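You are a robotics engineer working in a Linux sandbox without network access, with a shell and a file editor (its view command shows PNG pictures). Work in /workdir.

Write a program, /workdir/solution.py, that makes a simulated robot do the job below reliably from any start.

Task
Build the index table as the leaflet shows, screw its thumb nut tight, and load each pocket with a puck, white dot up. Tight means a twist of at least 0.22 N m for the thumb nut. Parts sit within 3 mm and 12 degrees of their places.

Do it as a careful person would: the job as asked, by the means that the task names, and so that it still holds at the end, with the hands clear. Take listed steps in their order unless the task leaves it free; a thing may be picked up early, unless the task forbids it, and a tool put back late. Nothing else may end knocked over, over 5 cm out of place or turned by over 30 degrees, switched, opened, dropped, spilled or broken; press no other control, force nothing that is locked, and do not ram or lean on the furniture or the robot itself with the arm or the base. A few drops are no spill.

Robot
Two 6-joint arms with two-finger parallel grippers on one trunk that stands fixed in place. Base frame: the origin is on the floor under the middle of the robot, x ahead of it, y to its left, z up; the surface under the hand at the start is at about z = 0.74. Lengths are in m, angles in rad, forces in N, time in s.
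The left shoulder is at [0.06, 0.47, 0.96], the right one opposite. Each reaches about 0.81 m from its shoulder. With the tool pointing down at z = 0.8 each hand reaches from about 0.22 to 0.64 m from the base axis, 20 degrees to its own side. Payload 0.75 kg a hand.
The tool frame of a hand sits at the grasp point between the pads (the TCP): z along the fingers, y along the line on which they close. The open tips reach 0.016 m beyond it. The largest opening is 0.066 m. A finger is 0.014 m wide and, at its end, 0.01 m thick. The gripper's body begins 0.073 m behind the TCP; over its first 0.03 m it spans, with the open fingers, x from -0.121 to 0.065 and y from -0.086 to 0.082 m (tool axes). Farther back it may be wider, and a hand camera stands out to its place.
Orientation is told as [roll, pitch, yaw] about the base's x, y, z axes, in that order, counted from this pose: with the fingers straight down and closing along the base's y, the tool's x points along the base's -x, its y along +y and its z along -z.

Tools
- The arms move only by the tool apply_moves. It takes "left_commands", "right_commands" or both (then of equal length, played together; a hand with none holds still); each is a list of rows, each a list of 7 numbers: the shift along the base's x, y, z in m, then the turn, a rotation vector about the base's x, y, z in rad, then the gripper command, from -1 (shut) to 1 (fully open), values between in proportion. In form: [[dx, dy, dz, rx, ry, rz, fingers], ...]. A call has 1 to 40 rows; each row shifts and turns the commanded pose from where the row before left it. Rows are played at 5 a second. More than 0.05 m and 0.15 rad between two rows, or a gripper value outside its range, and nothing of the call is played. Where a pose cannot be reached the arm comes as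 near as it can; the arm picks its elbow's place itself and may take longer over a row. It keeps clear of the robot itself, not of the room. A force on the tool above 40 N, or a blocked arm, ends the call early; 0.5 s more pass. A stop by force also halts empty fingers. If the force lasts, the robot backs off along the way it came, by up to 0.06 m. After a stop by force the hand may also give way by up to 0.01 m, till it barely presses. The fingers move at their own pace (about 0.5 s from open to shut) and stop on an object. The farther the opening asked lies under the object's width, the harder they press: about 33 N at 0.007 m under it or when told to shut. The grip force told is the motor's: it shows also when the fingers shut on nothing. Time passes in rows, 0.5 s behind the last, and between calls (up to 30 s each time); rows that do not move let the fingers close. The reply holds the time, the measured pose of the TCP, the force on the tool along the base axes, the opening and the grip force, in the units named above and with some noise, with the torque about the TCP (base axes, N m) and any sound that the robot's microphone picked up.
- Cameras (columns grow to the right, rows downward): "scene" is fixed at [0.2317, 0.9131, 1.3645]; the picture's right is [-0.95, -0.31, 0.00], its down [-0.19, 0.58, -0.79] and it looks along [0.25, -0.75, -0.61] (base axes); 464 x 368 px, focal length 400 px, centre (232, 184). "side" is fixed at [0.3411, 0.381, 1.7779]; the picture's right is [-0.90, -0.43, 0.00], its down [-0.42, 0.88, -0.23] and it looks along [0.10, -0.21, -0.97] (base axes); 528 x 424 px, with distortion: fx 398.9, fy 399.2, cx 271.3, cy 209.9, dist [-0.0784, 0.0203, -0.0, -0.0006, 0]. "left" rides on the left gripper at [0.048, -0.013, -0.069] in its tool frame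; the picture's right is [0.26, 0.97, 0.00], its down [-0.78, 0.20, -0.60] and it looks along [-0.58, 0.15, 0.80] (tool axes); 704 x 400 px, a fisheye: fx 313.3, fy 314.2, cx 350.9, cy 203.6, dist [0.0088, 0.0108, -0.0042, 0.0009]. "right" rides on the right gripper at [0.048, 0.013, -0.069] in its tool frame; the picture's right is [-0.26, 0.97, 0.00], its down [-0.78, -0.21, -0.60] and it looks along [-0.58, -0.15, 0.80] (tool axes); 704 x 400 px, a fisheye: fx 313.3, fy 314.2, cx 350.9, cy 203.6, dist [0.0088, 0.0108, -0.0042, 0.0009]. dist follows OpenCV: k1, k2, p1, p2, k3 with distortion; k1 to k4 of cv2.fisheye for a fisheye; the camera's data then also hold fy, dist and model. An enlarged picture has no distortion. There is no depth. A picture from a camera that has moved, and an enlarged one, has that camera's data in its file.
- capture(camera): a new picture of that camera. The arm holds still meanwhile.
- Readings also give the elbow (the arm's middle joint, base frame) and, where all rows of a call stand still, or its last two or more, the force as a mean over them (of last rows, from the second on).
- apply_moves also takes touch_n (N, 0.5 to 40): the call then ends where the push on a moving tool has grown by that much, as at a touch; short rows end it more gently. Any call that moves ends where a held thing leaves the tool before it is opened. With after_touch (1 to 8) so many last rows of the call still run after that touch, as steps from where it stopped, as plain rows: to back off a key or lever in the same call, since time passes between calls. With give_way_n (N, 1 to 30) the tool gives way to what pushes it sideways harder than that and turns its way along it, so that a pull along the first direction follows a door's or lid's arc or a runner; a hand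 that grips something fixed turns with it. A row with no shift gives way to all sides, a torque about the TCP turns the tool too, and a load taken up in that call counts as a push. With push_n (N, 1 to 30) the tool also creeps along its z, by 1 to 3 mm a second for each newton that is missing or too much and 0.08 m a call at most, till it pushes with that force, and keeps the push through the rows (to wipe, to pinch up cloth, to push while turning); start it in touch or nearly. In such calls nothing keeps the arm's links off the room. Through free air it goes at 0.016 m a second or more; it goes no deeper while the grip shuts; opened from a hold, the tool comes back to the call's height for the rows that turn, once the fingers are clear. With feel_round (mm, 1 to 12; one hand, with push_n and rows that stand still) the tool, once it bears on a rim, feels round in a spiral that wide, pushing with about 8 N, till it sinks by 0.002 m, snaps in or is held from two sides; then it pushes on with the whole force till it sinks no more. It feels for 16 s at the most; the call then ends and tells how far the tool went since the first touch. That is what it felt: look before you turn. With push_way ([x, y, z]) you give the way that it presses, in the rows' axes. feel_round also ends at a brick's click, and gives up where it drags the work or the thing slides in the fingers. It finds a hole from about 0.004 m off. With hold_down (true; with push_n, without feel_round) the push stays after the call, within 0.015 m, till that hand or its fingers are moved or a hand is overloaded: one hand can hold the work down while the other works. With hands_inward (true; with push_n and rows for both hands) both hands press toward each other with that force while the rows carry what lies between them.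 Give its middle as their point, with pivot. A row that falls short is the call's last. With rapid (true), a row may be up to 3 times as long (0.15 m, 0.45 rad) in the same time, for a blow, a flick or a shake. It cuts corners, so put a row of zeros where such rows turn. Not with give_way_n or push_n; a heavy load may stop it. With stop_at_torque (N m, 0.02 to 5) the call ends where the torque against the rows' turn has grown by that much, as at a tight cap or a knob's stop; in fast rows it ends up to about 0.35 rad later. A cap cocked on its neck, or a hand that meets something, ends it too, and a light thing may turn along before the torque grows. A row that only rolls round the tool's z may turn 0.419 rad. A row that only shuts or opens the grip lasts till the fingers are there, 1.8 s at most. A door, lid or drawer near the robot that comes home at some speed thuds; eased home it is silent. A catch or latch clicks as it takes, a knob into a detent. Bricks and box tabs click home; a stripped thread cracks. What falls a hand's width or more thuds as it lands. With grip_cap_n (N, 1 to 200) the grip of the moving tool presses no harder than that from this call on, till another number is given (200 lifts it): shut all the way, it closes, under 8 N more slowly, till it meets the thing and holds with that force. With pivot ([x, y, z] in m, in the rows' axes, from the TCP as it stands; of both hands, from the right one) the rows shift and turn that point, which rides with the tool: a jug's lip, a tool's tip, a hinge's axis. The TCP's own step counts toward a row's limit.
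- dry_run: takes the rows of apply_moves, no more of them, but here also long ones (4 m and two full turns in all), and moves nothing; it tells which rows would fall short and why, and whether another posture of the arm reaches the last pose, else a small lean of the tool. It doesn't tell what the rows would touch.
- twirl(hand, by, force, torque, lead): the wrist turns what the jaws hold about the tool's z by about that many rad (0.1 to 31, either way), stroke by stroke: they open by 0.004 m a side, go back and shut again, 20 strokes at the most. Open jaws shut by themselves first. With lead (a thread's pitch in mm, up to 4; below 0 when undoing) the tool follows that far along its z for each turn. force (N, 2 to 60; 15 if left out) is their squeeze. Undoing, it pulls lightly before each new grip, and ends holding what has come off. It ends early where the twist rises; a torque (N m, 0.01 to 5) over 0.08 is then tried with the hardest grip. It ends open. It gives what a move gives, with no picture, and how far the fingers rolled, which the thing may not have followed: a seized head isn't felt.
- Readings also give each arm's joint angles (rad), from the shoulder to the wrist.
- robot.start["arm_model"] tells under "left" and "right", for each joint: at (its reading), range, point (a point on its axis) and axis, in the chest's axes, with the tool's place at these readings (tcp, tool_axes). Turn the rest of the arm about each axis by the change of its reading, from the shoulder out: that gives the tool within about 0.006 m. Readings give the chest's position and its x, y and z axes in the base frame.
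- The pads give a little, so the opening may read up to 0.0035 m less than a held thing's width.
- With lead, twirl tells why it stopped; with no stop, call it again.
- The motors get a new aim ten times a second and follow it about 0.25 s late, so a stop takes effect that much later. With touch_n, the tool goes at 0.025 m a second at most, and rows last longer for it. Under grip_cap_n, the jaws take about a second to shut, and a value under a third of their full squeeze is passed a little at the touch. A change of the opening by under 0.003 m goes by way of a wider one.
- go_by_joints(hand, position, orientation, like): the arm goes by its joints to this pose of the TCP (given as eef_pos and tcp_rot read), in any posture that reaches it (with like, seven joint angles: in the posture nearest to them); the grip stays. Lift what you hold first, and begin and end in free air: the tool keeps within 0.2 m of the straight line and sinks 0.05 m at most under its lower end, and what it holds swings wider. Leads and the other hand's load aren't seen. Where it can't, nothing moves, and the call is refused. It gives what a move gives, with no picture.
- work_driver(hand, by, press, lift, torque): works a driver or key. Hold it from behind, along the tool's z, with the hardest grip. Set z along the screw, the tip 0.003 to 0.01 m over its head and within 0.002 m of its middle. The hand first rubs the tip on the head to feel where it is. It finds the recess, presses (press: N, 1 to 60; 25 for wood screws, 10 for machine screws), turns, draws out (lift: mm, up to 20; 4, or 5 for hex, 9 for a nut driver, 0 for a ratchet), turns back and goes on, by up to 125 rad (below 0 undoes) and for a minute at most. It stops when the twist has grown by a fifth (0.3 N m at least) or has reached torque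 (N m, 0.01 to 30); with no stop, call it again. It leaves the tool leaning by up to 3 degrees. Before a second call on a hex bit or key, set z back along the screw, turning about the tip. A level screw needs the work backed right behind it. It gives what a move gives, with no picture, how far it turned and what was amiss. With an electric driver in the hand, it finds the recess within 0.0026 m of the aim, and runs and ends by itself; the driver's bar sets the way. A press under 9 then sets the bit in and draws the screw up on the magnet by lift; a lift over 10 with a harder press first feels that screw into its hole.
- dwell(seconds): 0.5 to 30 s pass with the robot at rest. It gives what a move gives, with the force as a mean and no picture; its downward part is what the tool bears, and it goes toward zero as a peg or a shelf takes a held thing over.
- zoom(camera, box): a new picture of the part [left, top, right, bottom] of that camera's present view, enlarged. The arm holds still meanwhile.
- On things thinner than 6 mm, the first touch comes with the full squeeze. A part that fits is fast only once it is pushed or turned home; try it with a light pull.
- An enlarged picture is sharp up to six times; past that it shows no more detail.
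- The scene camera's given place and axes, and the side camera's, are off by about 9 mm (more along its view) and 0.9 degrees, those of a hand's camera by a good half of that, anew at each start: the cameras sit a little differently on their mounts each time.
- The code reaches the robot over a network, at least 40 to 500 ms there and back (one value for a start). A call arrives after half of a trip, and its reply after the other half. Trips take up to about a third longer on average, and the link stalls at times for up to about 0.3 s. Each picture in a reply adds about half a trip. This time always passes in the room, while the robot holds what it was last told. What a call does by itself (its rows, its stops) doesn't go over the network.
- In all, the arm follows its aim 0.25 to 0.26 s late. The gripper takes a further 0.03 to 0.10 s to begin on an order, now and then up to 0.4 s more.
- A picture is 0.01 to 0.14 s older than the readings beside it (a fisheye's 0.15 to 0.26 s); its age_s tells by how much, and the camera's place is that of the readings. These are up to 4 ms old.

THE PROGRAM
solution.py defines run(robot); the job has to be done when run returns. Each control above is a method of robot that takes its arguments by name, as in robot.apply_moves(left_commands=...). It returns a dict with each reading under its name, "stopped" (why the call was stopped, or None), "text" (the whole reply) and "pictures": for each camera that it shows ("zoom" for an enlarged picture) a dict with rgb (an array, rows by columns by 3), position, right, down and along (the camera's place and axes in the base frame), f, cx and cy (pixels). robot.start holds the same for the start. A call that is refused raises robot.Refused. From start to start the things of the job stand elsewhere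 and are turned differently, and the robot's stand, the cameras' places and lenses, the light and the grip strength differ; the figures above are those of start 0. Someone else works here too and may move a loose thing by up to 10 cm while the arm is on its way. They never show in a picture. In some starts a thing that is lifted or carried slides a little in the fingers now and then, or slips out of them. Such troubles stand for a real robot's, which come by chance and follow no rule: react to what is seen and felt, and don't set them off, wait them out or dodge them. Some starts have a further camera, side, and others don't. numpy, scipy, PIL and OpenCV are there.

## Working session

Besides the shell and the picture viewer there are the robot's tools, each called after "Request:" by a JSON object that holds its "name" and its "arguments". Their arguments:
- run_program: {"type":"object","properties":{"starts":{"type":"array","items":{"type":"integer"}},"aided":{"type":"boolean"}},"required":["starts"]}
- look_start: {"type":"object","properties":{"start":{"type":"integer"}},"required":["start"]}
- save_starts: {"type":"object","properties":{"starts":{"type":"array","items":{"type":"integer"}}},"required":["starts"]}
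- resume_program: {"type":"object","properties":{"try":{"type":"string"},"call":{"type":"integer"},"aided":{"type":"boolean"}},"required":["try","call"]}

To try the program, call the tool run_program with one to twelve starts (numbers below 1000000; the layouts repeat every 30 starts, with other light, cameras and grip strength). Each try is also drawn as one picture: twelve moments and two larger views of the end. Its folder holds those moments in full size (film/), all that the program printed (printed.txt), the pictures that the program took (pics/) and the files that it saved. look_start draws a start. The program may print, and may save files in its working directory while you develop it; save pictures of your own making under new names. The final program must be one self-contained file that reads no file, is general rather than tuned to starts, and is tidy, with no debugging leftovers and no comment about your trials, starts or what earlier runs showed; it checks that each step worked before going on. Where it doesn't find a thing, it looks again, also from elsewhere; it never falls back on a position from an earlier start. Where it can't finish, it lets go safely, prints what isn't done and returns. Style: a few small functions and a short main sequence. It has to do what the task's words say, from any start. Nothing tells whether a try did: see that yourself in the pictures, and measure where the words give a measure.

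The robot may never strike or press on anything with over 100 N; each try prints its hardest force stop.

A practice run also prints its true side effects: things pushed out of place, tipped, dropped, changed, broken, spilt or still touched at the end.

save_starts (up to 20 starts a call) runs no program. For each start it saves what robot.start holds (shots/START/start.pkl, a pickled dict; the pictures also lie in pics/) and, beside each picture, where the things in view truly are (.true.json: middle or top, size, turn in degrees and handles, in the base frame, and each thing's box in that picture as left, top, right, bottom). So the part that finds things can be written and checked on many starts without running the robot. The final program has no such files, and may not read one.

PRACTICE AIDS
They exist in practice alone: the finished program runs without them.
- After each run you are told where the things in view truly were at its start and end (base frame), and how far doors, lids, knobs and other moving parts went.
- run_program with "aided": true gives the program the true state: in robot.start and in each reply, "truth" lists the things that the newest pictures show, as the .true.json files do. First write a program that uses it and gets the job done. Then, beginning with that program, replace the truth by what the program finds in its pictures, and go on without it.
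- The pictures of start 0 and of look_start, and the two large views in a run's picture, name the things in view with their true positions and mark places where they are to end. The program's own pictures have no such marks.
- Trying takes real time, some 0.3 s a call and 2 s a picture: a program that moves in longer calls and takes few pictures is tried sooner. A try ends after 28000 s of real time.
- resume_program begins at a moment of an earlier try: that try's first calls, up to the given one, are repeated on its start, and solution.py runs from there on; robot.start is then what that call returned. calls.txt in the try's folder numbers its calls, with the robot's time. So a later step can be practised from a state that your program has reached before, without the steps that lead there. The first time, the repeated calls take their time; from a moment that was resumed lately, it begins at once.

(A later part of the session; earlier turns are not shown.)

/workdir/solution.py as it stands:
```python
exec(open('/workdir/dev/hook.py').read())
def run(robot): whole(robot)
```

```bash
cd /workdir; cat src/h_cell.py src/i_survey.py src/j_grips.py
```

```text
# ---------------------------------------------------------------- the work cell

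def column(x, y, radius, top, bottom=0.0):
    """Points on the top and side of an upright cylinder."""
    levels = [(r, top) for r in np.arange(radius, 0, -0.008)] + [(radius, z) for z in np.arange(top, bottom, -0.008)[1:]]
    return np.vstack([ring(r, z, centre=(x, y), count=int(r / 0.0008) + 4)[:, :3] for r, z in levels])


def block(x0, x1, y0, y1, top, step=0.007):
    grid = np.meshgrid(np.arange(x0, x1 + step / 2, step), np.arange(y0, y1 + step / 2, step), [top])
    sides = [box(x0, x1, y0, y1, z, step=step)[:, :3] for z in np.arange(top, 0, -step)]
    return np.vstack([np.stack(grid, -1).reshape(-1, 3), *sides])


def sheet(corner, across, along, step=0.015):
    shares = np.meshgrid(*[np.linspace(0, 1, int(length(side) / step) + 2) for side in (across, along)])
    return np.add(corner, np.stack(shares, -1).reshape(-1, 2) @ [across, along])


BASE_BULK = np.vstack([block(-0.075, 0.105, -0.07, 0.085, 0.013), block(0.028, 0.072, -0.022, 0.022, 0.04),
                       block(0.036, 0.064, 0.022, 0.09, 0.04), column(0, 0, 0.024, 0.037), column(0.05, 0, 0.005, 0.065, 0.04)])
BOARD_BULK = np.vstack([block(-0.167, 0.032, -0.035, 0.035, 0.007), column(0, 0, 0.014, 0.027),
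                        column(-0.0675, 0, 0.014, 0.022), column(-0.135, 0, 0.014, 0.022)])
# Room that is left to the leaflet behind the base and to the binders on its left.
BACKDROP = np.vstack([sheet((-0.25, 0.185, 0), (0.5, 0, 0), (0, 0.16, 0.28)), sheet((-0.49, 0.03, 0), (0, 0.4, 0), (0, 0, 0.33))])
HAND_CORNERS = np.array(list(itertools.product((-0.121, 0.067), (-0.086, 0.086), (-0.069, -0.13))))


def outside(*excesses):
    """Signed distance from a box, given how far points lie beyond each pair of its faces."""
    excesses = np.stack(excesses, -1)
    return length(np.maximum(excesses, 0)) + np.minimum(excesses.max(-1), 0)


def hand_clearance(tool, gap, points):
    """How far the hand stays from the table and from points; the fingers pass over what is lower than their tips."""
    x, y, z = apply(inverse(tool), points).T
    body = outside(abs(x + 0.027) - 0.094, abs(y) - 0.086, abs(z + 0.15) - 0.081)
    back, y = 0.0151 - z, abs(y) - gap / 2
    finger = outside(np.maximum(-0.003 - 0.36 * back - x, x - 0.009 - 0.2 * back),
                     np.maximum(-y, y - 0.004 - 0.42 * back), abs(back - 0.045) - 0.045)
    tips = apply(tool, [(a, b * gap / 2, 0.0151) for a in (-0.002, 0.008) for b in (-1, 1)])[:, 2].min()
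    finger = finger[points[:, 2] > tips - 0.0005]
    lowest = apply(tool, HAND_CORNERS)[:, 2].min() - TABLE
    return min(body.min(initial=1), finger.min(initial=1) + 0.004, lowest, 1 if tips > TABLE - 0.001 else -1) - 0.004


def part_clearance(kind, frame, points):
    x, y, z = apply(inverse(frame), points).T
    return min(outside(np.hypot(x - a, y) - radius, abs(z - height / 2) - height / 2).min(initial=frame[2, 3] - TABLE)
               for a, radius, height in kind.bulk)


def bulk_of(kind, frame):
    """Points on a part and on the room under it."""
    under = TABLE - frame[2, 3] if tilt_of(frame) < 0.1 and kind is not PUCK else 0
    return apply(frame, np.vstack([column(x, 0, radius, height, under) for x, radius, height in kind.bulk]))


class Cell:
    """The two arms and what is known of the things on the table. The hold is the held thing's frame in the hand."""

    def __init__(self, robot):
        self.arms = [Arm(robot, 'left'), Arm(robot, 'right')]
        self.base, self.board, self.things = None, None, []
        self.working, self.held, self.hold = None, None, None

    def all(self, kind, fitted=None):
        return [thing for thing in self.things if thing.kind is kind and fitted in (None, thing.fitted)]

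    def obstacles(self, *without):
        fixtures = ((self.base, BASE_BULK), (self.base, BACKDROP), (self.board, BOARD_BULK))
        return np.vstack([np.zeros((0, 3)), *[apply(frame, bulk) for frame, bulk in fixtures if frame is not None],
                          *[bulk_of(thing.kind, thing.frame) for thing in self.things if thing not in without]])

    def use(self, arm):
        """Parks the other arm, so that this one has the table to itself."""
        if self.working is not arm:
            self.park(self.arms[arm is self.arms[0]])
            self.working = arm

    def park(self, arm):
        self.go(arm, pose((0.27, 0.52 * arm.sign, 1.07), facing(0, 0)))

    def room(self, arm, tool, points):
        """How far the hand and what it holds stay from points."""
        load = part_clearance(self.held.kind, tool @ self.hold, points) if self.held else 1
        return min(hand_clearance(tool, arm.gap, points), load)

    def way_to(self, arm, goal):
        """Corners of a clear way: up, across and down."""
        start, points = arm.tool(), self.obstacles(self.held)
        floor = max(start[2, 3], goal[2, 3], TABLE + (0.1 if self.board is not None else 0.17))
        best, most = None, 0
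        for height in (0, *np.arange(floor, floor + 0.17, 0.02)):
            ends = [arm.lifted(tool, height) for tool in (start, goal)]
            tools = arm.line(*ends, pace=0.015)
            if (height or min(start[2, 3], goal[2, 3]) > TABLE + 0.17) and all(arm.reaches(tool, 0.6) for tool in tools):
                room = min(self.room(arm, tool, points) for tool in tools)
                if room > most + 0.001:
                    best, most = [*ends, goal], room
                if room > 0.02:
                    break
        return best

    def go(self, arm, goal, optional=False):
        corners = self.way_to(arm, goal)
        if corners is None and not optional:
            raise Trouble(f'no clear way for the {arm.side} arm')
        if corners:
            arm.move(*corners)
        return corners is not None

    def look_from(self, arm, tool):
        """Takes an empty hand to a viewpoint and opens it, if there is room."""
        self.use(arm)
        if tool is None or hand_clearance(tool, OPEN, self.obstacles()) < 0.01 or not self.go(arm, tool, optional=True):
            return False
        if arm.opening < OPEN:
            arm.grip(OPEN)
        return True

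    def look_at(self, point, distance, turn=0.0):
        """Points the better placed hand at a point, and returns its arm."""
        arm = min(self.arms, key=lambda a: length(a.shoulder - point) - 0.08 * (a is self.working))
        for farther in (0, 0.04, 0.08, 0.15):
            if self.look_from(arm, arm.view_pose(point, distance + farther, turn=turn)):
                return arm
        raise Trouble('a place cannot be looked at')


# ---------------------------------------------------------------- surveying

# Colour, radius and least strength of the spots by which the kinds are found.
SPOTS = [('red', 0.08, 0.4, [DISC]), ('green', 0.026, 0.25, [CRANK]), ('yellow', 0.026, 0.15, [CROSS]),
         ('blue', 0.017, 0.15, [WASHER]), ('red', 0.015, 0.08, [BEARING]), ('black', 0.018, 0.2, [PUCK, NUT, SLEEVE])]
SURE_MATCH, FAIR_MATCH = 0.72, 0.55


def missing(cell):
    return [kind for kind in KINDS if len(cell.all(kind)) < kind.count]


def wanted(cell, kinds, point):
    """Whether a spot may be a missing part, rather than the leaflet, the housing or a known part of that colour."""
    x, y, _ = apply(inverse(cell.base), point)
    if abs(x) < 0.26 and y > 0.205 or WASHER in kinds and np.hypot(x, y) < 0.035:
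        return False
    known = any(thing.kind in kinds and length(thing.frame[:2, 3] - point[:2]) < thing.kind.radius + 0.008
                for thing in cell.things)
    return not known and bool(set(kinds) & set(missing(cell)))


def inspect(cell, arm, kinds, point, least):
    """Enlarges a spot and adds the part that is there; returns how well it matches."""
    if kinds == [SPINDLE]:
        return inspect_board(cell, arm, point, least)
    view = arm.zoom(point, max(kind.radius for kind in kinds) + 0.022)
    kind, frame, match = identify(view, kinds, point)
    if 0.2 < match < SURE_MATCH:
        tilted, tilted_match = fit_tilted(view, kind, frame)
        if tilted_match > match + 0.1:
            frame, match = tilted, tilted_match - 0.05
    note('inspect', kind.name, round(match, 2), frame[:3, 3], round(tilt_of(frame), 2))
    if match > least and wanted(cell, [kind], frame[:3, 3]):
        cell.things.append(Thing(kind, frame))
    return match


def inspect_board(cell, arm, point, least):
    """Measures the peg board whose middle is near a point, and adds the spindle in its socket."""
    view = arm.zoom(point + 0.02 * UP, 0.17)
    guesses = [upright(*point[:2], TABLE, yaw) @ pose((0.0675, 0, 0)) for yaw in np.arange(0, TURN, 0.06)]
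    frame, match = fit_part(view, BOARD, guesses, 0.025, [0.02, 0.02, 0.001, 0.003, 0.003, 0.1])
    note('board', round(match, 2), frame[:3, 3], yaw_of(frame))
    if match > least - 0.1:
        cell.board = upright(*frame[:2, 3], TABLE, yaw_of(frame))
        cell.things.append(Thing(SPINDLE, raised(cell.board, SOCKET_FLOOR)))
    return match


def scan(cell, arm, bounds, doubts):
    """Takes a picture and inspects its spots; those that stay in doubt are listed as (match, kinds, point)."""
    plan = Plan(arm.capture(), bounds)
    groups = [(kinds, plan.spots(colour, radius, least)) for colour, radius, least, kinds in SPOTS]
    for kinds, spots in groups + ([([SPINDLE], plan.boards()[:1])] if SPINDLE in missing(cell) else []):
        failures = 0
        for strength, point in spots:
            tried = sum(others == kinds and length(point - place) < 0.015 for _, others, place in doubts)
            if wanted(cell, kinds, point):
                match = inspect(cell, arm, kinds, point, SURE_MATCH) if tried < 2 and failures < 2 else 0.3 * strength
                failures += tried < 2 and match < SURE_MATCH
                doubts.append((match, kinds, point))


def lookouts(cell, area, turn):
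    """A few (arm, tool pose) pairs from which the points of an area are seen."""
    options, unseen, points = [], np.ones(len(area), bool), cell.obstacles()
    for arm in cell.arms:
        view = View(arm, arm.lens)
        clear = cv2.erode(view.beside_fingers(OPEN), np.ones((45, 45)), borderValue=0)
        for reach, bearing, sway in itertools.product((0.3, 0.4, 0.5, 0.58), np.arange(-1.2, 0.9, 0.2), (-0.6, 0, 0.6)):
            point = np.r_[arm.shoulder[:2], TABLE] + apply(spin(bearing * arm.sign), (reach, 0, 0))
            tool = arm.view_pose(point, 0.27, turn=turn + sway) if point[0] > 0.25 else None
            if tool is not None and hand_clearance(tool, OPEN, points) > 0.02:
                camera = tool @ arm.mount
                seen = view.sample(clear, view.project(apply(inverse(camera), area))[None])[0] > 0
                options.append((arm, tool, seen & (unit(camera[:3, 3] - area)[:, 2] > 0.7)))
    chosen = []
    while True:
        arm, tool, seen = max(options, key=lambda option: (option[2] & unseen).sum())
        if (seen & unseen).sum() < 3:
            return sorted(chosen, key=lambda lookout: lookout[0] is not cell.working)
        chosen.append((arm, tool))
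        unseen &= ~seen


def table_points(cell, step):
    """Points on the part of the table where things stand."""
    return sheet((*(cell.base[:2, 3] - (0.23, 0.54)), TABLE), (0.46, 0, 0), (0, 1.0, 0), step)


def survey(cell, near=None, turn=0.0):
    """Looks for the missing parts, round a point or all over the table; then looks closely at doubtful spots."""
    area, doubts, visited = table_points(cell, 0.025), [], []
    bounds = (area[0, 0] - 0.06, area[-1, 0] + 0.05, area[0, 1] - 0.06, area[-1, 1] + 0.06)
    if near is not None:
        area = area[length(area[:, :2] - near[:2]) < 0.14]
    for arm, tool in lookouts(cell, area, turn):
        if missing(cell) and cell.look_from(arm, tool):
            scan(cell, arm, bounds, doubts)
    for _, kinds, point in sorted(doubts, key=lambda doubt: -doubt[0]):
        if wanted(cell, kinds, point) and len(visited) < 8 and all(length(point - other) > 0.015 for other in visited):
            visited.append(point)
            inspect(cell, cell.look_at(point, 0.2 if SPINDLE in kinds else 0.12, turn), kinds, point, FAIR_MATCH)


# ---------------------------------------------------------------- choosing grips

GRIP_POINT = np.array([0.003, 0, 0.011])
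LEANS = (-0.3, -0.15, 0, 0.1, 0.2, 0.3, 0.4, 0.5, 0.6, 0.7, 0.8, 0.9, 1.0)
AZIMUTHS = np.arange(36) * TURN / 36
PLAY = 0.012
LIFT = 0.035
RELAY_COST = 3.0


@dataclass
class Seat:
    """Where a part goes. Gates are the heights over it at which the part has to find its way in."""
    frame: np.ndarray
    gates: tuple = ()
    drop: float = 0.0    # the fingers cannot follow the part over this last stretch
    threaded: bool = False

    @property
    def entry(self):
        return max(self.gates, default=0.0)


@dataclass
class Leg:
    """One way of moving a thing: the tool's frame on the thing, and where the thing ends."""
    cost: float
    arm: Arm
    hand: np.ndarray
    seat: Seat


def hand_on(kind, azimuth, lean):
    """The tool's frame in the frame of a part that it grips; an upright hand has the nut on its roll axis."""
    tool = facing(azimuth, lean) @ pose(-GRIP_POINT * [kind is not NUT or lean != 0, 1, 1])
    return raised(tool, kind.tips - apply(tool, FINGER[:2])[:, 2].min())


def hover(tool, share=1.0):
    """A pose back from a grip, from which the part is seen."""
    return raised(tool @ pose(-0.03 * share * UP), 0.025 * share)


def grip_costs(arms, kind, frame, points, rise=LIFT):
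    """How awkward it is to hold a part at a frame and to lift it from there, by arm, lean and azimuth."""
    points = points[length(points[:, :2] - frame[:2, 3]) < 0.27]
    costs = np.full((len(arms), len(LEANS), len(AZIMUTHS)), np.inf)
    for (n, lean), (k, azimuth) in itertools.product(enumerate(LEANS), enumerate(AZIMUTHS)):
        tool = frame @ hand_on(kind, azimuth, lean)
        able = [a for a, arm in enumerate(arms) if arm.reaches(tool) and arm.reaches(raised(tool, rise), 0.594)]
        room = hand_clearance(tool, kind.width + PLAY, points) if able else 0
        for other in (hover(tool, 0.4), hover(tool), raised(tool, rise / 2)) if room > 0 else ():
            room = min(room, hand_clearance(other, kind.width + PLAY, points))
        off_flats = abs(wrap(azimuth, TURN / 4)) if kind is SPINDLE else 0
        for a in able if room > 0 and off_flats < 0.55 else ():
            q, stretch = backward(arms[a].shoulder, tool), length(wrist_of(tool) - arms[a].shoulder)
            costs[a, n, k] = (1.5 * abs(lean) + 0.1 * abs(q[5]) + 0.2 * abs(q[3]) + 20 * off_flats
                              + 2 * max(1 - room / 0.012, 0) ** 2 + 8 * max(stretch - 0.56, 0))
    return costs


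def stroke_costs(costs):
    """From the costs of grips, those of the best clockwise strokes that start with them."""
    worst = np.maximum.accumulate([np.roll(costs, k, axis=2) for k in range(len(AZIMUTHS) - 3)])
    return np.min([worst[k] + 20 / k - 0.6 for k in range(3, len(worst))], 0)


def symmetries(kind):
    """The turns, in azimuth steps, after which a part fits its seat as well."""
    return range(0, len(AZIMUTHS), round(kind.period / AZIMUTHS[1]) or 1)


def best_leg(arms, kind, pick, place, seat, turns):
    total = np.stack([pick + np.roll(place, -turn, axis=2) for turn in turns])
    t, a, n, k = np.unravel_index(total.argmin(), total.shape)
    turned = replace(seat, frame=seat.frame @ spin(AZIMUTHS[turns[t]]))
    return Leg(total.min(), arms[a], hand_on(kind, AZIMUTHS[k], LEANS[n]), turned)


def free_places(cell, thing, points):
    """Clear places on the table: some that both arms reach, and some near the thing."""
    grid = table_points(cell, 0.015)
    grid = grid[grid[:, 0] > 0.28]
    room = KDTree(points[:, :2]).query(grid[:, :2])[0] - thing.kind.radius
    usable = (room > 0.02) & (length(grid[:, :2] - cell.base[:2, 3]) > 0.18)
    grid, crowding = grid[usable], 3 * np.maximum(0.05 - room[usable], 0)
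    spans = np.array([length(grid[:, :2] - arm.shoulder[:2]) for arm in cell.arms])
    near = length(grid[:, :2] - thing.frame[:2, 3]) + 3 * np.maximum(spans.min(0) - 0.54, 0)
    places = []
    for score in (spans.max(0) + crowding, spans.max(0) + crowding, spans.max(0) + crowding, near + crowding):
        fresh = [k for k in np.argsort(score) if all(length(grid[k] - place) > 0.04 for place in places)]
        places += [grid[k] for k in fresh[:1]]
    return [pose(place) for place in places]


def plan_move(cell, thing, seat):
    """The first leg of the handiest way to the seat: straight there, or to a free place for a new grip."""
    arms, kind, points = cell.arms, thing.kind, cell.obstacles(thing)
    pick = grip_costs(arms, kind, thing.frame, points)
    place = grip_costs(arms, kind, raised(seat.frame, seat.drop), points, seat.entry + 0.012)
    place = stroke_costs(place) if seat.threaded else place
    best = best_leg(arms, kind, pick, place, seat, symmetries(kind))
    least = best.cost
    for frame in free_places(cell, thing, points) if least > RELAY_COST + 1 else ():
        between = grip_costs(arms, kind, frame, points)
        for turn in range(len(AZIMUTHS)):
            first = best_leg(arms, kind, pick, between, Seat(frame), [turn])
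            second = best_leg(arms, kind, np.roll(between, -turn, axis=2), place, seat, symmetries(kind))
            if first.cost + second.cost + RELAY_COST < least:
                best, least = first, first.cost + second.cost + RELAY_COST
    note('plan', kind.name, best.arm.side, 'cost', round(best.cost, 2), round(least, 2), 'lean', round(np.pi - tilt_of(best.hand), 2), best.seat.frame[:3, 3])
    return best if np.isfinite(least) else None


def plan_aside(cell, thing):
    """The handiest leg to any free place."""
    arms, kind, points = cell.arms, thing.kind, cell.obstacles(thing)
    pick = grip_costs(arms, kind, thing.frame, points)
    legs = [best_leg(arms, kind, pick, grip_costs(arms, kind, frame, points), Seat(frame), range(len(AZIMUTHS)))
            for frame in free_places(cell, thing, points)]
    return min((leg for leg in legs if np.isfinite(leg.cost)), key=lambda leg: leg.cost, default=None)


def plan_stroke(cell, nut, seat):
    """The grip from which the nut is best turned."""
    costs = stroke_costs(grip_costs(cell.arms, NUT, nut.frame, cell.obstacles(nut), 0.01))
    leg = best_leg(cell.arms, NUT, costs, np.zeros_like(costs), seat, [0])
    note('stroke plan', leg.arm.side, round(leg.cost, 2), round(np.pi - tilt_of(leg.hand), 2))
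    if not np.isfinite(leg.cost):
        raise Trouble('no hand can turn the nut')
    return leg
```

```bash
cd /workdir; cat src/k_handling.py src/l_nut.py src/z_main.py; cat dev/hook.py dev/build.py
```

```text
# ---------------------------------------------------------------- picking and placing

WRIGGLE = (0, 0, 0.04, -0.04)
# Sideways offsets that are tried, one after the other, where a part does not find its way in.
RETRY_OFFSETS = [(0, 0), (0, 0), (0.0013, 0), (-0.0013, 0), (0, 0.0013), (0, -0.0013)]


def zoom_on(arm, kind, frame, margin=0.014):
    return arm.zoom(apply(frame, kind.height / 2 * UP), max(kind.radius, kind.height / 2) + margin)


def measure(arm, kind, frame, heights=(0,)):
    """The frame of a part that should be near the given one, or None."""
    view = zoom_on(arm, kind, frame)
    guesses = [raised(frame, z) @ spin(yaw) for z in heights for yaw in ((-0.1, 0, 0.1) if kind.period else (0,))]
    found, match = fit_part(view, kind, guesses, 0.015, [0.01, 0.01, 0.004, 0.04, 0.04, 0.2])
    note('measure', kind.name, round(match, 2), difference(found, frame) * 1e3)
    return found if match > FAIR_MATCH else None


def holding(arm, kind):
    return arm.opening == 0 and abs(arm.gap - kind.width) < 0.0045


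def measure_held(cell, arm):
    """Measures how the held thing sits between the fingers, where it can slide and swing but not move across."""
    kind, hold = cell.held.kind, cell.hold
    if not holding(arm, kind):
        raise Trouble(f'the {kind.name} is not in the hand')
    view = zoom_on(arm, kind, arm.tool() @ hold)
    level = pose(hold[:3, 3] * [1, 0, 1], pitch(np.arctan2(hold[0, 2], hold[2, 2])))
    camera, yaw, pivot = inverse(level) @ arm.mount, yaw_of(inverse(level) @ hold), (kind.tips + 0.004) * UP
    prior = spin(yaw - wrap(yaw, kind.period) if kind is SPINDLE and arm.gap < kind.width else yaw)
    yaws = (-0.07, 0, 0.07) if kind.period and kind is not SPINDLE else (0,)
    guesses = [pose(pivot + z * UP) @ pitch(tilt) @ pose(-pivot) @ prior @ spin(yaw)
               for z in (-0.006, -0.003, 0, 0.003) for tilt in (-0.2, -0.1, 0, 0.1, 0.2) for yaw in yaws]
    starts = [prior] + [camera @ frame for frame in slide(view, kind.shape, [inverse(camera) @ g for g in guesses], 0.008)[:3]]
    spread = [0.004, 0.0004, 0.004, 0.015, 0.15, 0.2 if len(yaws) > 1 else 0.002]
    fits = [refine([(view, camera)], kind.shape, start, prior, spread, (10, 6, 4, 3, 2, 1.5), pivot=pivot) for start in starts]
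    frame, match, _ = max(fits, key=lambda fit: fit[1])
    note('held', kind.name, [round(fit[1], 2) for fit in fits], difference(frame, prior) * 1e3, 'gap', arm.gap)
    if match < 0.4:
        raise Trouble(f'the {kind.name} is not seen in the hand')
    cell.hold = level @ frame


def approach(cell, arm, thing, hand):
    """Hovers over a thing and measures it; tells whether it stands as was thought."""
    cell.use(arm)
    cell.go(arm, hover(thing.frame @ hand))
    arm.grip(thing.kind.width + PLAY)
    found = measure(arm, thing.kind, thing.frame, (-0.004, 0, 0.004))
    if found is None:
        raise Trouble(f'the {thing.kind.name} is no longer where it was')
    shift, thing.frame = difference(found, thing.frame), found
    if tilt_of(found) < 0.025:
        thing.frame = upright(*found[:3, 3], yaw_of(found))
    return length(shift[:3]) < 0.007 and length(shift[3:]) < 0.12


def descend(arm, kind, tool):
    """Takes the open fingers down round a part."""
    arm.move(hover(tool, 0.4), pace=0.015)
    arm.settle(hover(tool, 0.4), 0.0015, 0.003)
    arm.move(tool, pace=0.006)
    error = arm.settle(tool, 0.001, 0.0009)
    note('pick', kind.name, error * 1e3)
    if length(error[:3]) > 0.004:
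        raise Trouble(f'the hand does not get down to the {kind.name}')


def close_on(arm, kind):
    arm.grip(0)
    if not holding(arm, kind):
        raise Trouble(f'the {kind.name} was not gripped')


def withdraw(arm, kind):
    """Opens the fingers and takes them back to where the part is seen."""
    arm.grip(kind.width + PLAY)
    tool = raised(arm.tool(), 0.02)
    arm.move(tool, arm.lifted(hover(tool, 0.7), 0), pace=0.01, touching=True)


def pick_up(cell, arm, thing, hand):
    descend(arm, thing.kind, thing.frame @ hand)
    close_on(arm, thing.kind)
    cell.held, cell.hold, thing.fitted = thing, inverse(arm.tool()) @ thing.frame, False
    arm.move(raised(arm.tool(), LIFT), pace=0.01, touching=True)
    measure_held(cell, arm)


def aligned(frame, kind, like):
    """The frame, turned by one of the part's symmetries to be most like another."""
    turn = yaw_of(inverse(frame) @ like)
    return frame @ spin(turn - wrap(turn, kind.period) if kind.period else turn)


def height_over(cell, arm, frame):
    return (arm.tool() @ cell.hold)[2, 3] - frame[2, 3]


def pass_gate(cell, arm, gate, depth, across):
    """Takes the held thing that deep through a gate, pressing harder and wriggling where it is held up."""
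    kind = cell.held.kind
    for offset in RETRY_OFFSETS:
        goal = pose((*offset, 0)) @ gate
        arm.move(raised(goal, 0.005) @ inverse(cell.hold), pace=0.006, touching=height_over(cell, arm, gate) < 0.003)
        measure_held(cell, arm)
        arm.line_up(goal @ inverse(cell.hold), cell.hold[:3, 3], 0.005, across)
        for overshoot, roll in zip((0.006, 0.01, 0.015, 0.02), np.diff(WRIGGLE, prepend=0)):
            arm.dip(height_over(cell, arm, gate) + overshoot, roll * (kind.period > 0), overshoot > 0.006)
            note('  dip', overshoot, difference(arm.tool() @ cell.hold, gate) * 1e3, arm.reply[arm.side + '_contact_force'])
            if height_over(cell, arm, gate) < -depth:
                return
    raise Trouble(f'the {kind.name} does not go in')


def sink(cell, arm, goal):
    """Lowers the held thing until it bears on its seat, pressing harder and wriggling where it is held up."""
    kind = cell.held.kind
    for force, turn in zip((1.5, 3, 4.5, 6), WRIGGLE):
        arm.move(goal @ spin(turn * (kind.period > 0)) @ inverse(cell.hold), pace=0.006, touching=True, force=force)
        note('  sink', force, difference(arm.tool() @ cell.hold, goal) * 1e3, arm.reply[arm.side + '_contact_force'])
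        if height_over(cell, arm, goal) < 0.0012:
            return arm.relax()
    arm.relax()
    measure_held(cell, arm)
    if height_over(cell, arm, goal) > 0.003:
        raise Trouble(f'the {kind.name} does not go down')


def lower(cell, arm, leg):
    """Carries the held thing over its seat and lowers it; returns the seat's frame as the thing is turned."""
    kind, seat = cell.held.kind, leg.seat
    goal = aligned(seat.frame, kind, seat.frame @ leg.hand @ cell.hold)
    tool = raised(goal, seat.entry + 0.012) @ inverse(cell.hold)
    if not arm.reaches(tool, 0.6):
        raise Trouble(f'the {kind.name} has turned in the hand')
    cell.go(arm, tool)
    for gate in seat.gates:
        pass_gate(cell, arm, raised(goal, gate), min(0.0035, gate - seat.drop - 0.0015), 0.0005 if gate == seat.gates[-1] else 0.001)
    if not seat.gates:
        measure_held(cell, arm)
    sink(cell, arm, raised(goal, seat.drop))
    return goal


def put_down(cell, arm, leg):
    """Seats the held thing, lets go and measures where it is."""
    thing = cell.held
    goal = lower(cell, arm, leg)
    if leg.seat.threaded:
        start_thread(cell, arm, goal)
    thing.frame, cell.held = arm.tool() @ cell.hold, None
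    withdraw(arm, thing.kind)
    found = measure(arm, thing.kind, goal, (0, 0.004, 0.008))
    if found is None:
        raise Trouble(f'the {thing.kind.name} is not seen where it was put')
    thing.frame = found


def sits(thing, seat):
    error = difference(thing.frame, aligned(seat.frame, thing.kind, thing.frame))
    travel = (NUT_ON_THREAD - NUT_SEATED) * seat.threaded
    return (length(error[:2]) < 0.0025 and -0.0028 - travel < error[2] < 0.0028
            and length(error[3:5]) < 0.07 and abs(error[5]) < 0.15)


def on_table(thing):
    return thing.frame[2, 3] < TABLE + 0.007 and tilt_of(thing.frame) < 0.1


def recover(cell, thing, leg):
    """After a mishap: puts back what the hand still holds, or else frees the hand and looks for the thing."""
    arm, kind = leg.arm, thing.kind
    if cell.held and holding(arm, kind):
        socketed = kind is SPINDLE and thing.frame[2, 3] > TABLE + 0.004
        try:
            return put_down(cell, arm, Leg(0, arm, leg.hand, Seat(thing.frame, (0.02,) * socketed)))
        except Trouble as trouble:
            print(trouble)
    cell.held = None
    cell.things.remove(thing)
    near = arm.tool()[:3, 3]
    arm.grip(kind.width + PLAY)
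    arm.move(arm.lifted(arm.tool(), max(near[2] + 0.02, TABLE + 0.1)), pace=0.015, touching=True)
    if length(near[:2] - leg.seat.frame[:2, 3]) < 0.04:
        heights = np.arange(-0.005 * leg.seat.threaded, leg.seat.entry + 0.005, 0.005)
        found = measure(cell.look_at(apply(leg.seat.frame, heights[-1] / 2 * UP), 0.11), kind, leg.seat.frame, heights)
        if found is not None:
            return cell.things.append(Thing(kind, found))
    survey(cell, near)


def move_thing(cell, thing, leg):
    """Tries one leg. Afterwards the hand is empty, and the thing's frame is where it was last seen."""
    try:
        if approach(cell, leg.arm, thing, leg.hand):
            pick_up(cell, leg.arm, thing, leg.hand)
            put_down(cell, leg.arm, leg)
    except Trouble as trouble:
        print(trouble)
        recover(cell, thing, leg)


def set_aside(cell, thing):
    """Moves a thing to a free place, if a hand can."""
    start = thing.frame
    for _ in range(3):
        leg = plan_aside(cell, thing) if thing in cell.things and apart(thing.frame, start) < 0.03 else None
        if leg:
            move_thing(cell, thing, leg)


def find(cell, kind, seat):
    """The loose part of a kind that is nearest to its seat."""
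    for turn in (0, 0.3, -0.3):
        if not cell.all(kind, False):
            survey(cell, turn=turn)
    if not cell.all(kind, False):
        raise Trouble(f'no {kind.name} was found')
    return min(cell.all(kind, False), key=lambda thing: apart(thing.frame, seat.frame))


def fit(cell, kind, seat):
    """Brings a part of a kind to its seat, by way of the table where it needs a new grip, and returns it."""
    for _ in range(9):
        thing = find(cell, kind, seat)
        if sits(thing, seat):
            thing.fitted = not seat.threaded
            return thing
        leg = plan_move(cell, thing, seat)
        if leg is None:
            raise Trouble(f'there is no grip for the {kind.name}')
        move_thing(cell, thing, leg)
    raise Trouble(f'the {kind.name} is not fitted')


def clear_hands(cell):
    """Opens both hands and takes them away from the work."""
    cell.held = None
    for arm in sorted(cell.arms, key=lambda arm: arm is not cell.working):
        try:
            arm.grip(min(arm.gap + PLAY, OPEN))
            cell.park(arm)
        except Trouble as trouble:
            print(trouble)


# ---------------------------------------------------------------- the thumb nut

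NUT_PITCH = 0.00125
THREAD_STIFFNESS = 0.5    # N m for each rad, once the nut bears on the washer
TIGHT_TWIST = 0.48        # well over the 0.22 N m asked, as the joint's friction is in the reading
MOST_TURNS = 9
INDEX_PLAY = 0.11         # how far tightening leaves the disc turned in the play of the cross


def about(axis, angle):
    return axis @ spin(angle) @ inverse(axis)


def orbit(arm, axis, tool, angle, **options):
    """Swings the hand from a pose round an upright axis."""
    pace = 0.13 if tilt_of(tool) > np.pi - 0.06 else 0.085
    steps = np.linspace(0, angle, int(abs(angle) / pace) + 2)[1:]
    arm.drive([arm.joints_for(about(axis, step) @ tool) for step in steps], touching=True, **options)


def swing_room(cell, arm, axis):
    """How far the hand can swing clockwise round an upright axis."""
    points = cell.obstacles(*cell.all(NUT))
    for angle in np.arange(0, TURN, 0.1):
        tool = about(axis, -angle - 0.1) @ arm.tool()
        if not arm.reaches(tool, 0.594) or hand_clearance(tool, NUT.width + PLAY, points) < 0:
            break
    return angle


def start_thread(cell, arm, axis):
    """Turns the held nut by one stroke under a light push, so that its thread takes; back again if it strays."""
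    tool, angle = arm.tool(), swing_room(cell, arm, axis)
    orbit(arm, axis, tool, -angle, force=2.0)
    arm.relax()
    measure_held(cell, arm)
    note('thread', angle, difference(arm.tool() @ cell.hold, axis) * 1e3)
    if apart(arm.tool() @ cell.hold, axis) > 0.0025:
        orbit(arm, axis, about(axis, -angle) @ tool, angle + 0.2)
        raise Trouble('the nut has missed its thread')


def stroke(cell, arm, axis, twists):
    """Turns the gripped nut as far as the hand can swing or until it is tight; lists the twists, returns the angle."""
    tool, room, angle = arm.tool(), swing_room(cell, arm, axis), 0.0
    while angle < room and min(twists[-2:]) < TIGHT_TWIST:
        step = min(np.clip((TIGHT_TWIST - twists[-1]) / THREAD_STIFFNESS, 0.08, 0.6), room - angle + 0.01)
        orbit(arm, axis, about(axis, -angle) @ tool, -step, force=1.0, rest=False)
        angle += step
        if not holding(arm, NUT):
            raise Trouble('the fingers have slipped off the nut')
        twists.append(arm.twist())
    note('stroke', round(angle, 2), [float(t) for t in twists[-12:]], arm.gap, difference(arm.tool(), about(axis, -angle) @ tool) * 1e3)
    arm.relax()
    return angle


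def screw_down(cell, nut, arm, hand):
    """Turns the nut stroke by stroke until it is tight, and then the whole stack back into the middle of its play."""
    approach(cell, arm, nut, hand)
    top, turned, twists = upright(*nut.frame[:3, 3], yaw_of(nut.frame)), 0.0, [0.0]
    descend(arm, NUT, top @ hand)
    while turned < MOST_TURNS * TURN:
        nut.frame = raised(top, max(-NUT_PITCH * turned / TURN, TABLE + NUT_SEATED - top[2, 3]))
        arm.settle(nut.frame @ hand, 0.001, 0.002)
        close_on(arm, NUT)
        angle = stroke(cell, arm, nut.frame, twists)
        turned += angle
        if min(twists[-2:]) >= TIGHT_TWIST:
            orbit(arm, nut.frame, arm.tool(), INDEX_PLAY)
            arm.relax()
            return withdraw(arm, NUT)
        arm.grip(NUT.width + PLAY)
        orbit(arm, nut.frame, about(nut.frame, -angle) @ nut.frame @ hand, angle)
    raise Trouble('the nut does not get tight')


def tighten(cell, seat):
    """Puts the nut on its thread and screws it tight."""
    for _ in range(3):
        nut = fit(cell, NUT, seat)
        leg = plan_stroke(cell, nut, seat)
        try:
            screw_down(cell, nut, leg.arm, leg.hand)
            found = measure(leg.arm, NUT, nut.frame, (-0.004, 0, 0.004))
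            if found is not None and abs(found[2, 3] - TABLE - NUT_SEATED) < 0.003:
                nut.frame = found
                return
        except Trouble as trouble:
            print(trouble)
            recover(cell, nut, leg)
    raise Trouble('the nut is not tight on the washer')


# ---------------------------------------------------------------- the job

# For each part in the leaflet's order: its place along the base's x, its height and turn, and its gates' heights.
STACK = [(BEARING, 0, 0.030, 0, [0.037]), (SPINDLE, 0, 0.017, TURN / 8, [0.041]), (CRANK, 0.05, 0.040, 0, [0.065]),
         (CROSS, 0, 0.045, TURN / 8, [0.128, 0.1085]), (SLEEVE, 0, 0.067, 0, [0.128, 0.1085]),
         (DISC, 0, 0.083, TURN / 8, [0.128, 0.1085]), (WASHER, 0, 0.111, 0, [0.128]), (NUT, 0, NUT_ON_THREAD, 0, [0.128])]
POCKET_FLOOR, POCKET_DEPTH = 0.004, 0.008


def stack_seats(base):
    return {kind: Seat(base @ upright(x, 0, z, yaw), tuple(np.subtract(gates, z)), 0.003 * (kind is BEARING), kind is NUT)
            for kind, x, z, yaw, gates in STACK}


def make_room(cell, seats):
    """Sets aside the parts that lie on something, and those that the growing stack would hem in."""
    for k, kind in list(enumerate(KINDS))[2:]:
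        earlier = [thing for thing in cell.things if thing.kind in KINDS[:k]]
        stack = np.vstack([bulk_of(other, seats[other].frame) for other in KINDS[:k]])
        for thing in cell.all(kind):
            now, later = (grip_costs(cell.arms, kind, thing.frame, points).min()
                          for points in (cell.obstacles(thing), np.vstack([cell.obstacles(thing, *earlier), stack])))
            note('room', kind.name, round(now, 2), round(later, 2), round(thing.frame[2, 3] - TABLE, 4), round(tilt_of(thing.frame), 2))
            if later > now + 1.2 or not on_table(thing):
                set_aside(cell, thing)


def load_pocket(cell, number):
    """Measures the disc and puts a puck into one of its pockets."""
    disc = cell.all(DISC)[0]
    found = measure(cell.look_at(apply(disc.frame, 0.03 * UP), 0.15), DISC, disc.frame)
    if found is None:
        raise Trouble('the disc is not seen')
    disc.frame = found
    fit(cell, PUCK, Seat(upright(*apply(found @ spin(number * TURN / 4), (*POCKET, POCKET_FLOOR))), (POCKET_DEPTH,)))


def build(cell, steps):
    """Does the steps and strikes each off the list when it is done."""
    calibrate(cell)
    survey(cell)
    checkpoint(cell, 'surveyed')
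    seats = stack_seats(cell.base)
    make_room(cell, seats)
    checkpoint(cell, 'room')
    while steps:
        if steps[0] is PUCK:
            load_pocket(cell, len(steps))
        elif steps[0] is NUT:
            tighten(cell, seats[NUT])
        else:
            fit(cell, steps[0], seats[steps[0]])
        checkpoint(cell, steps[0].name)
        steps.pop(0)


def run(robot):
    cell, steps = Cell(robot), [kind for kind in KINDS for _ in range(kind.count)]
    try:
        build(cell, steps)
    except (Trouble, robot.Refused) as trouble:
        print(f'Stopped, because {trouble}. Not done:', ', '.join(kind.name for kind in steps))
    clear_hands(cell)
"""development wrapper: logs calls and views, keeps checkpoints"""
import glob, pickle, sys, time, os, io, contextlib, traceback
def note(*a): print('[%d]'%CALLS[0],*a,flush=True)
for f in sorted(glob.glob('/workdir/src/[a-z]_*.py')): exec(compile(open(f).read(),f,'exec'))
np.set_printoptions(precision=1,suppress=True,linewidth=170,formatter={'float':lambda v:('%.4f'%v if 0<abs(v)<1 and FINE[0] else '%.1f'%v)})
FINE=[True]
def _fmt(a):
    if isinstance(a,np.ndarray) and a.dtype.kind=='f' and a.ndim==1:
        return '['+' '.join(('%.1f' if len(a)==6 else '%.4f')%v for v in a)+']'
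    if isinstance(a,list) and a and isinstance(a[0],float): return '['+' '.join('%.2f'%v for v in a)+']'
    return a
def note(*a): print('[%d]'%CALLS[0],*map(_fmt,a),flush=True)
LOG=[]; REPLIES=[]; CALLS=[0]; CKPT={}; CELL_=[None]; T0=time.time()
class Spy:
    def __init__(s,robot): s.r=robot; s.start=robot.start; s.Refused=robot.Refused; s.time=0
    def __getattr__(s,name):
        f=getattr(s.r,name)
        def call(**k):
            if time.time()-T0>LIMIT[0]: raise RuntimeError('dev time limit')
            r=f(**k); CALLS[0]+=1; s.time=r.get('time_s',s.time); s.last=r
            if r.get('stopped') or 'sound' in r or any(w in r.get('text','') for w in ('thud','click','crack')): note('!!',r.get('stopped'),r.get('sound'),[l for l in r.get('text','').split('\n') if any(w in l for w in ('thud','click','crack','sound'))])
            if 'left_finger_gap' in r: REPLIES.append((CALLS[0],name,{a:b for a,b in r.items() if a not in('pictures','text','truth')},{a:b for a,b in k.items()}))
            if 'truth' in r: s.truth=r['truth']
            return r
        return call
_picture=Arm.picture
def picture(self,take,**o):
    n=CALLS[0]; v=_picture(self,take,**o)
    RETAKES[0]+=CALLS[0]-n-1
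    v.call=CALLS[0]; c=CELL_[0]
    LOG.append(dict(call=CALLS[0],side=self.side,gap=self.gap,offsets=self.offsets.copy(),mount=self.mount.copy(),who=[sys._getframe(k).f_code.co_name for k in (2,3,4)],tag=TAG[0],lens={k:x for k,x in v.lens.items() if k!='rgb'},png=cv2.imencode('.jpg',v.rgb,[cv2.IMWRITE_JPEG_QUALITY,97])[1],
        held=c and c.held and c.held.kind.name,hold=c and c.hold,things=c and [(t.kind.name,t.frame,t.fitted) for t in c.things]))
    return v
LIMIT=[4500]; TAG=['']; RETAKES=[0]
Arm.picture=picture
def state(cell):
    return dict(calls=CALLS[0],base=cell.base,board=cell.board,things=[(t.kind.name,t.frame,t.fitted) for t in cell.things],
        working=cell.working and cell.arms.index(cell.working),held=cell.held and cell.things.index(cell.held),hold=cell.hold,
        arms=[{k:v for k,v in a.__dict__.items() if k not in('robot','reply')} for a in cell.arms],cal=[(a.offsets,a.mount) for a in cell.arms])
def checkpoint(cell,name):
    CKPT[CALLS[0]]=pickle.loads(pickle.dumps(state(cell))); note('== checkpoint',name,'real %.0f s'%(time.time()-T0),'cpu %.0f s'%time.process_time(),'sim %.0f s'%cell.arms[0].robot.time)
def restore(robot,run,call):
    s=pickle.load(open(sorted(glob.glob(f'/workdir/runs/{run}*'))[-1]+'/ckpt.pkl','rb'))[call]
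    cell=Cell.__new__(Cell); KN={k.name:k for k in KINDS}; cell.arms=[]
    for d in s['arms']:
        a=Arm.__new__(Arm); a.__dict__.update(d); a.robot=robot; cell.arms.append(a)
    cell.base,cell.board,cell.hold=s['base'],s['board'],s['hold']; cell.things=[Thing(KN[n],f,x) for n,f,x in s['things']]
    cell.working=None if s['working'] is None else cell.arms[s['working']]; cell.held=None if s['held'] is None else cell.things[s['held']]
    CALLS[0]=call; return cell
def session(robot,body,resume=None):
    robot=Spy(robot); cell=restore(robot,*resume) if resume else Cell(robot); CELL_[0]=cell
    with open('notes.txt','w') as f, contextlib.redirect_stdout(f):
        try: body(cell)
        except Exception: print(traceback.format_exc())
        finally:
            checkpoint(cell,'end'); pickle.dump((LOG,state(cell)),open('log.pkl','wb')); pickle.dump(REPLIES,open('replies.pkl','wb')); pickle.dump(CKPT,open('ckpt.pkl','wb'))
def whole(robot,resume=None,first=0):
    """the whole job, or from a checkpoint on (first = number of steps done)"""
    def body(cell):
        global calibrate,survey,make_room
        steps=[k for k in KINDS for _ in range(k.count)][max(first,0):]
        if resume:
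            calibrate=lambda c:None; real=survey
            def survey(c):
                global survey; survey=real
            if first>=0: make_room=lambda *a:None
        try: build(cell,steps)
        except Trouble as t: print('NOT DONE',t,[k.name for k in steps])
        clear_hands(cell); print('FINISHED',not steps)
    session(robot,body,resume)
"""writes the final solution.py from the sources, without the development calls"""
import glob,re,sys
text=''.join(open(f).read() for f in sorted(glob.glob('/workdir/src/[a-z]_*.py')))
text=''.join(l for l in text.splitlines(True) if not re.match(r'\s*(note|checkpoint)\(',l))
text=re.sub(r'\n{4,}','\n\n\n',text)
assert 'note(' not in text and 'checkpoint(' not in text
compile(text,'solution.py','exec')
open(sys.argv[1] if len(sys.argv)>1 else '/workdir/solution.py','w').write(text)
print(len(text.splitlines()),'lines')
```

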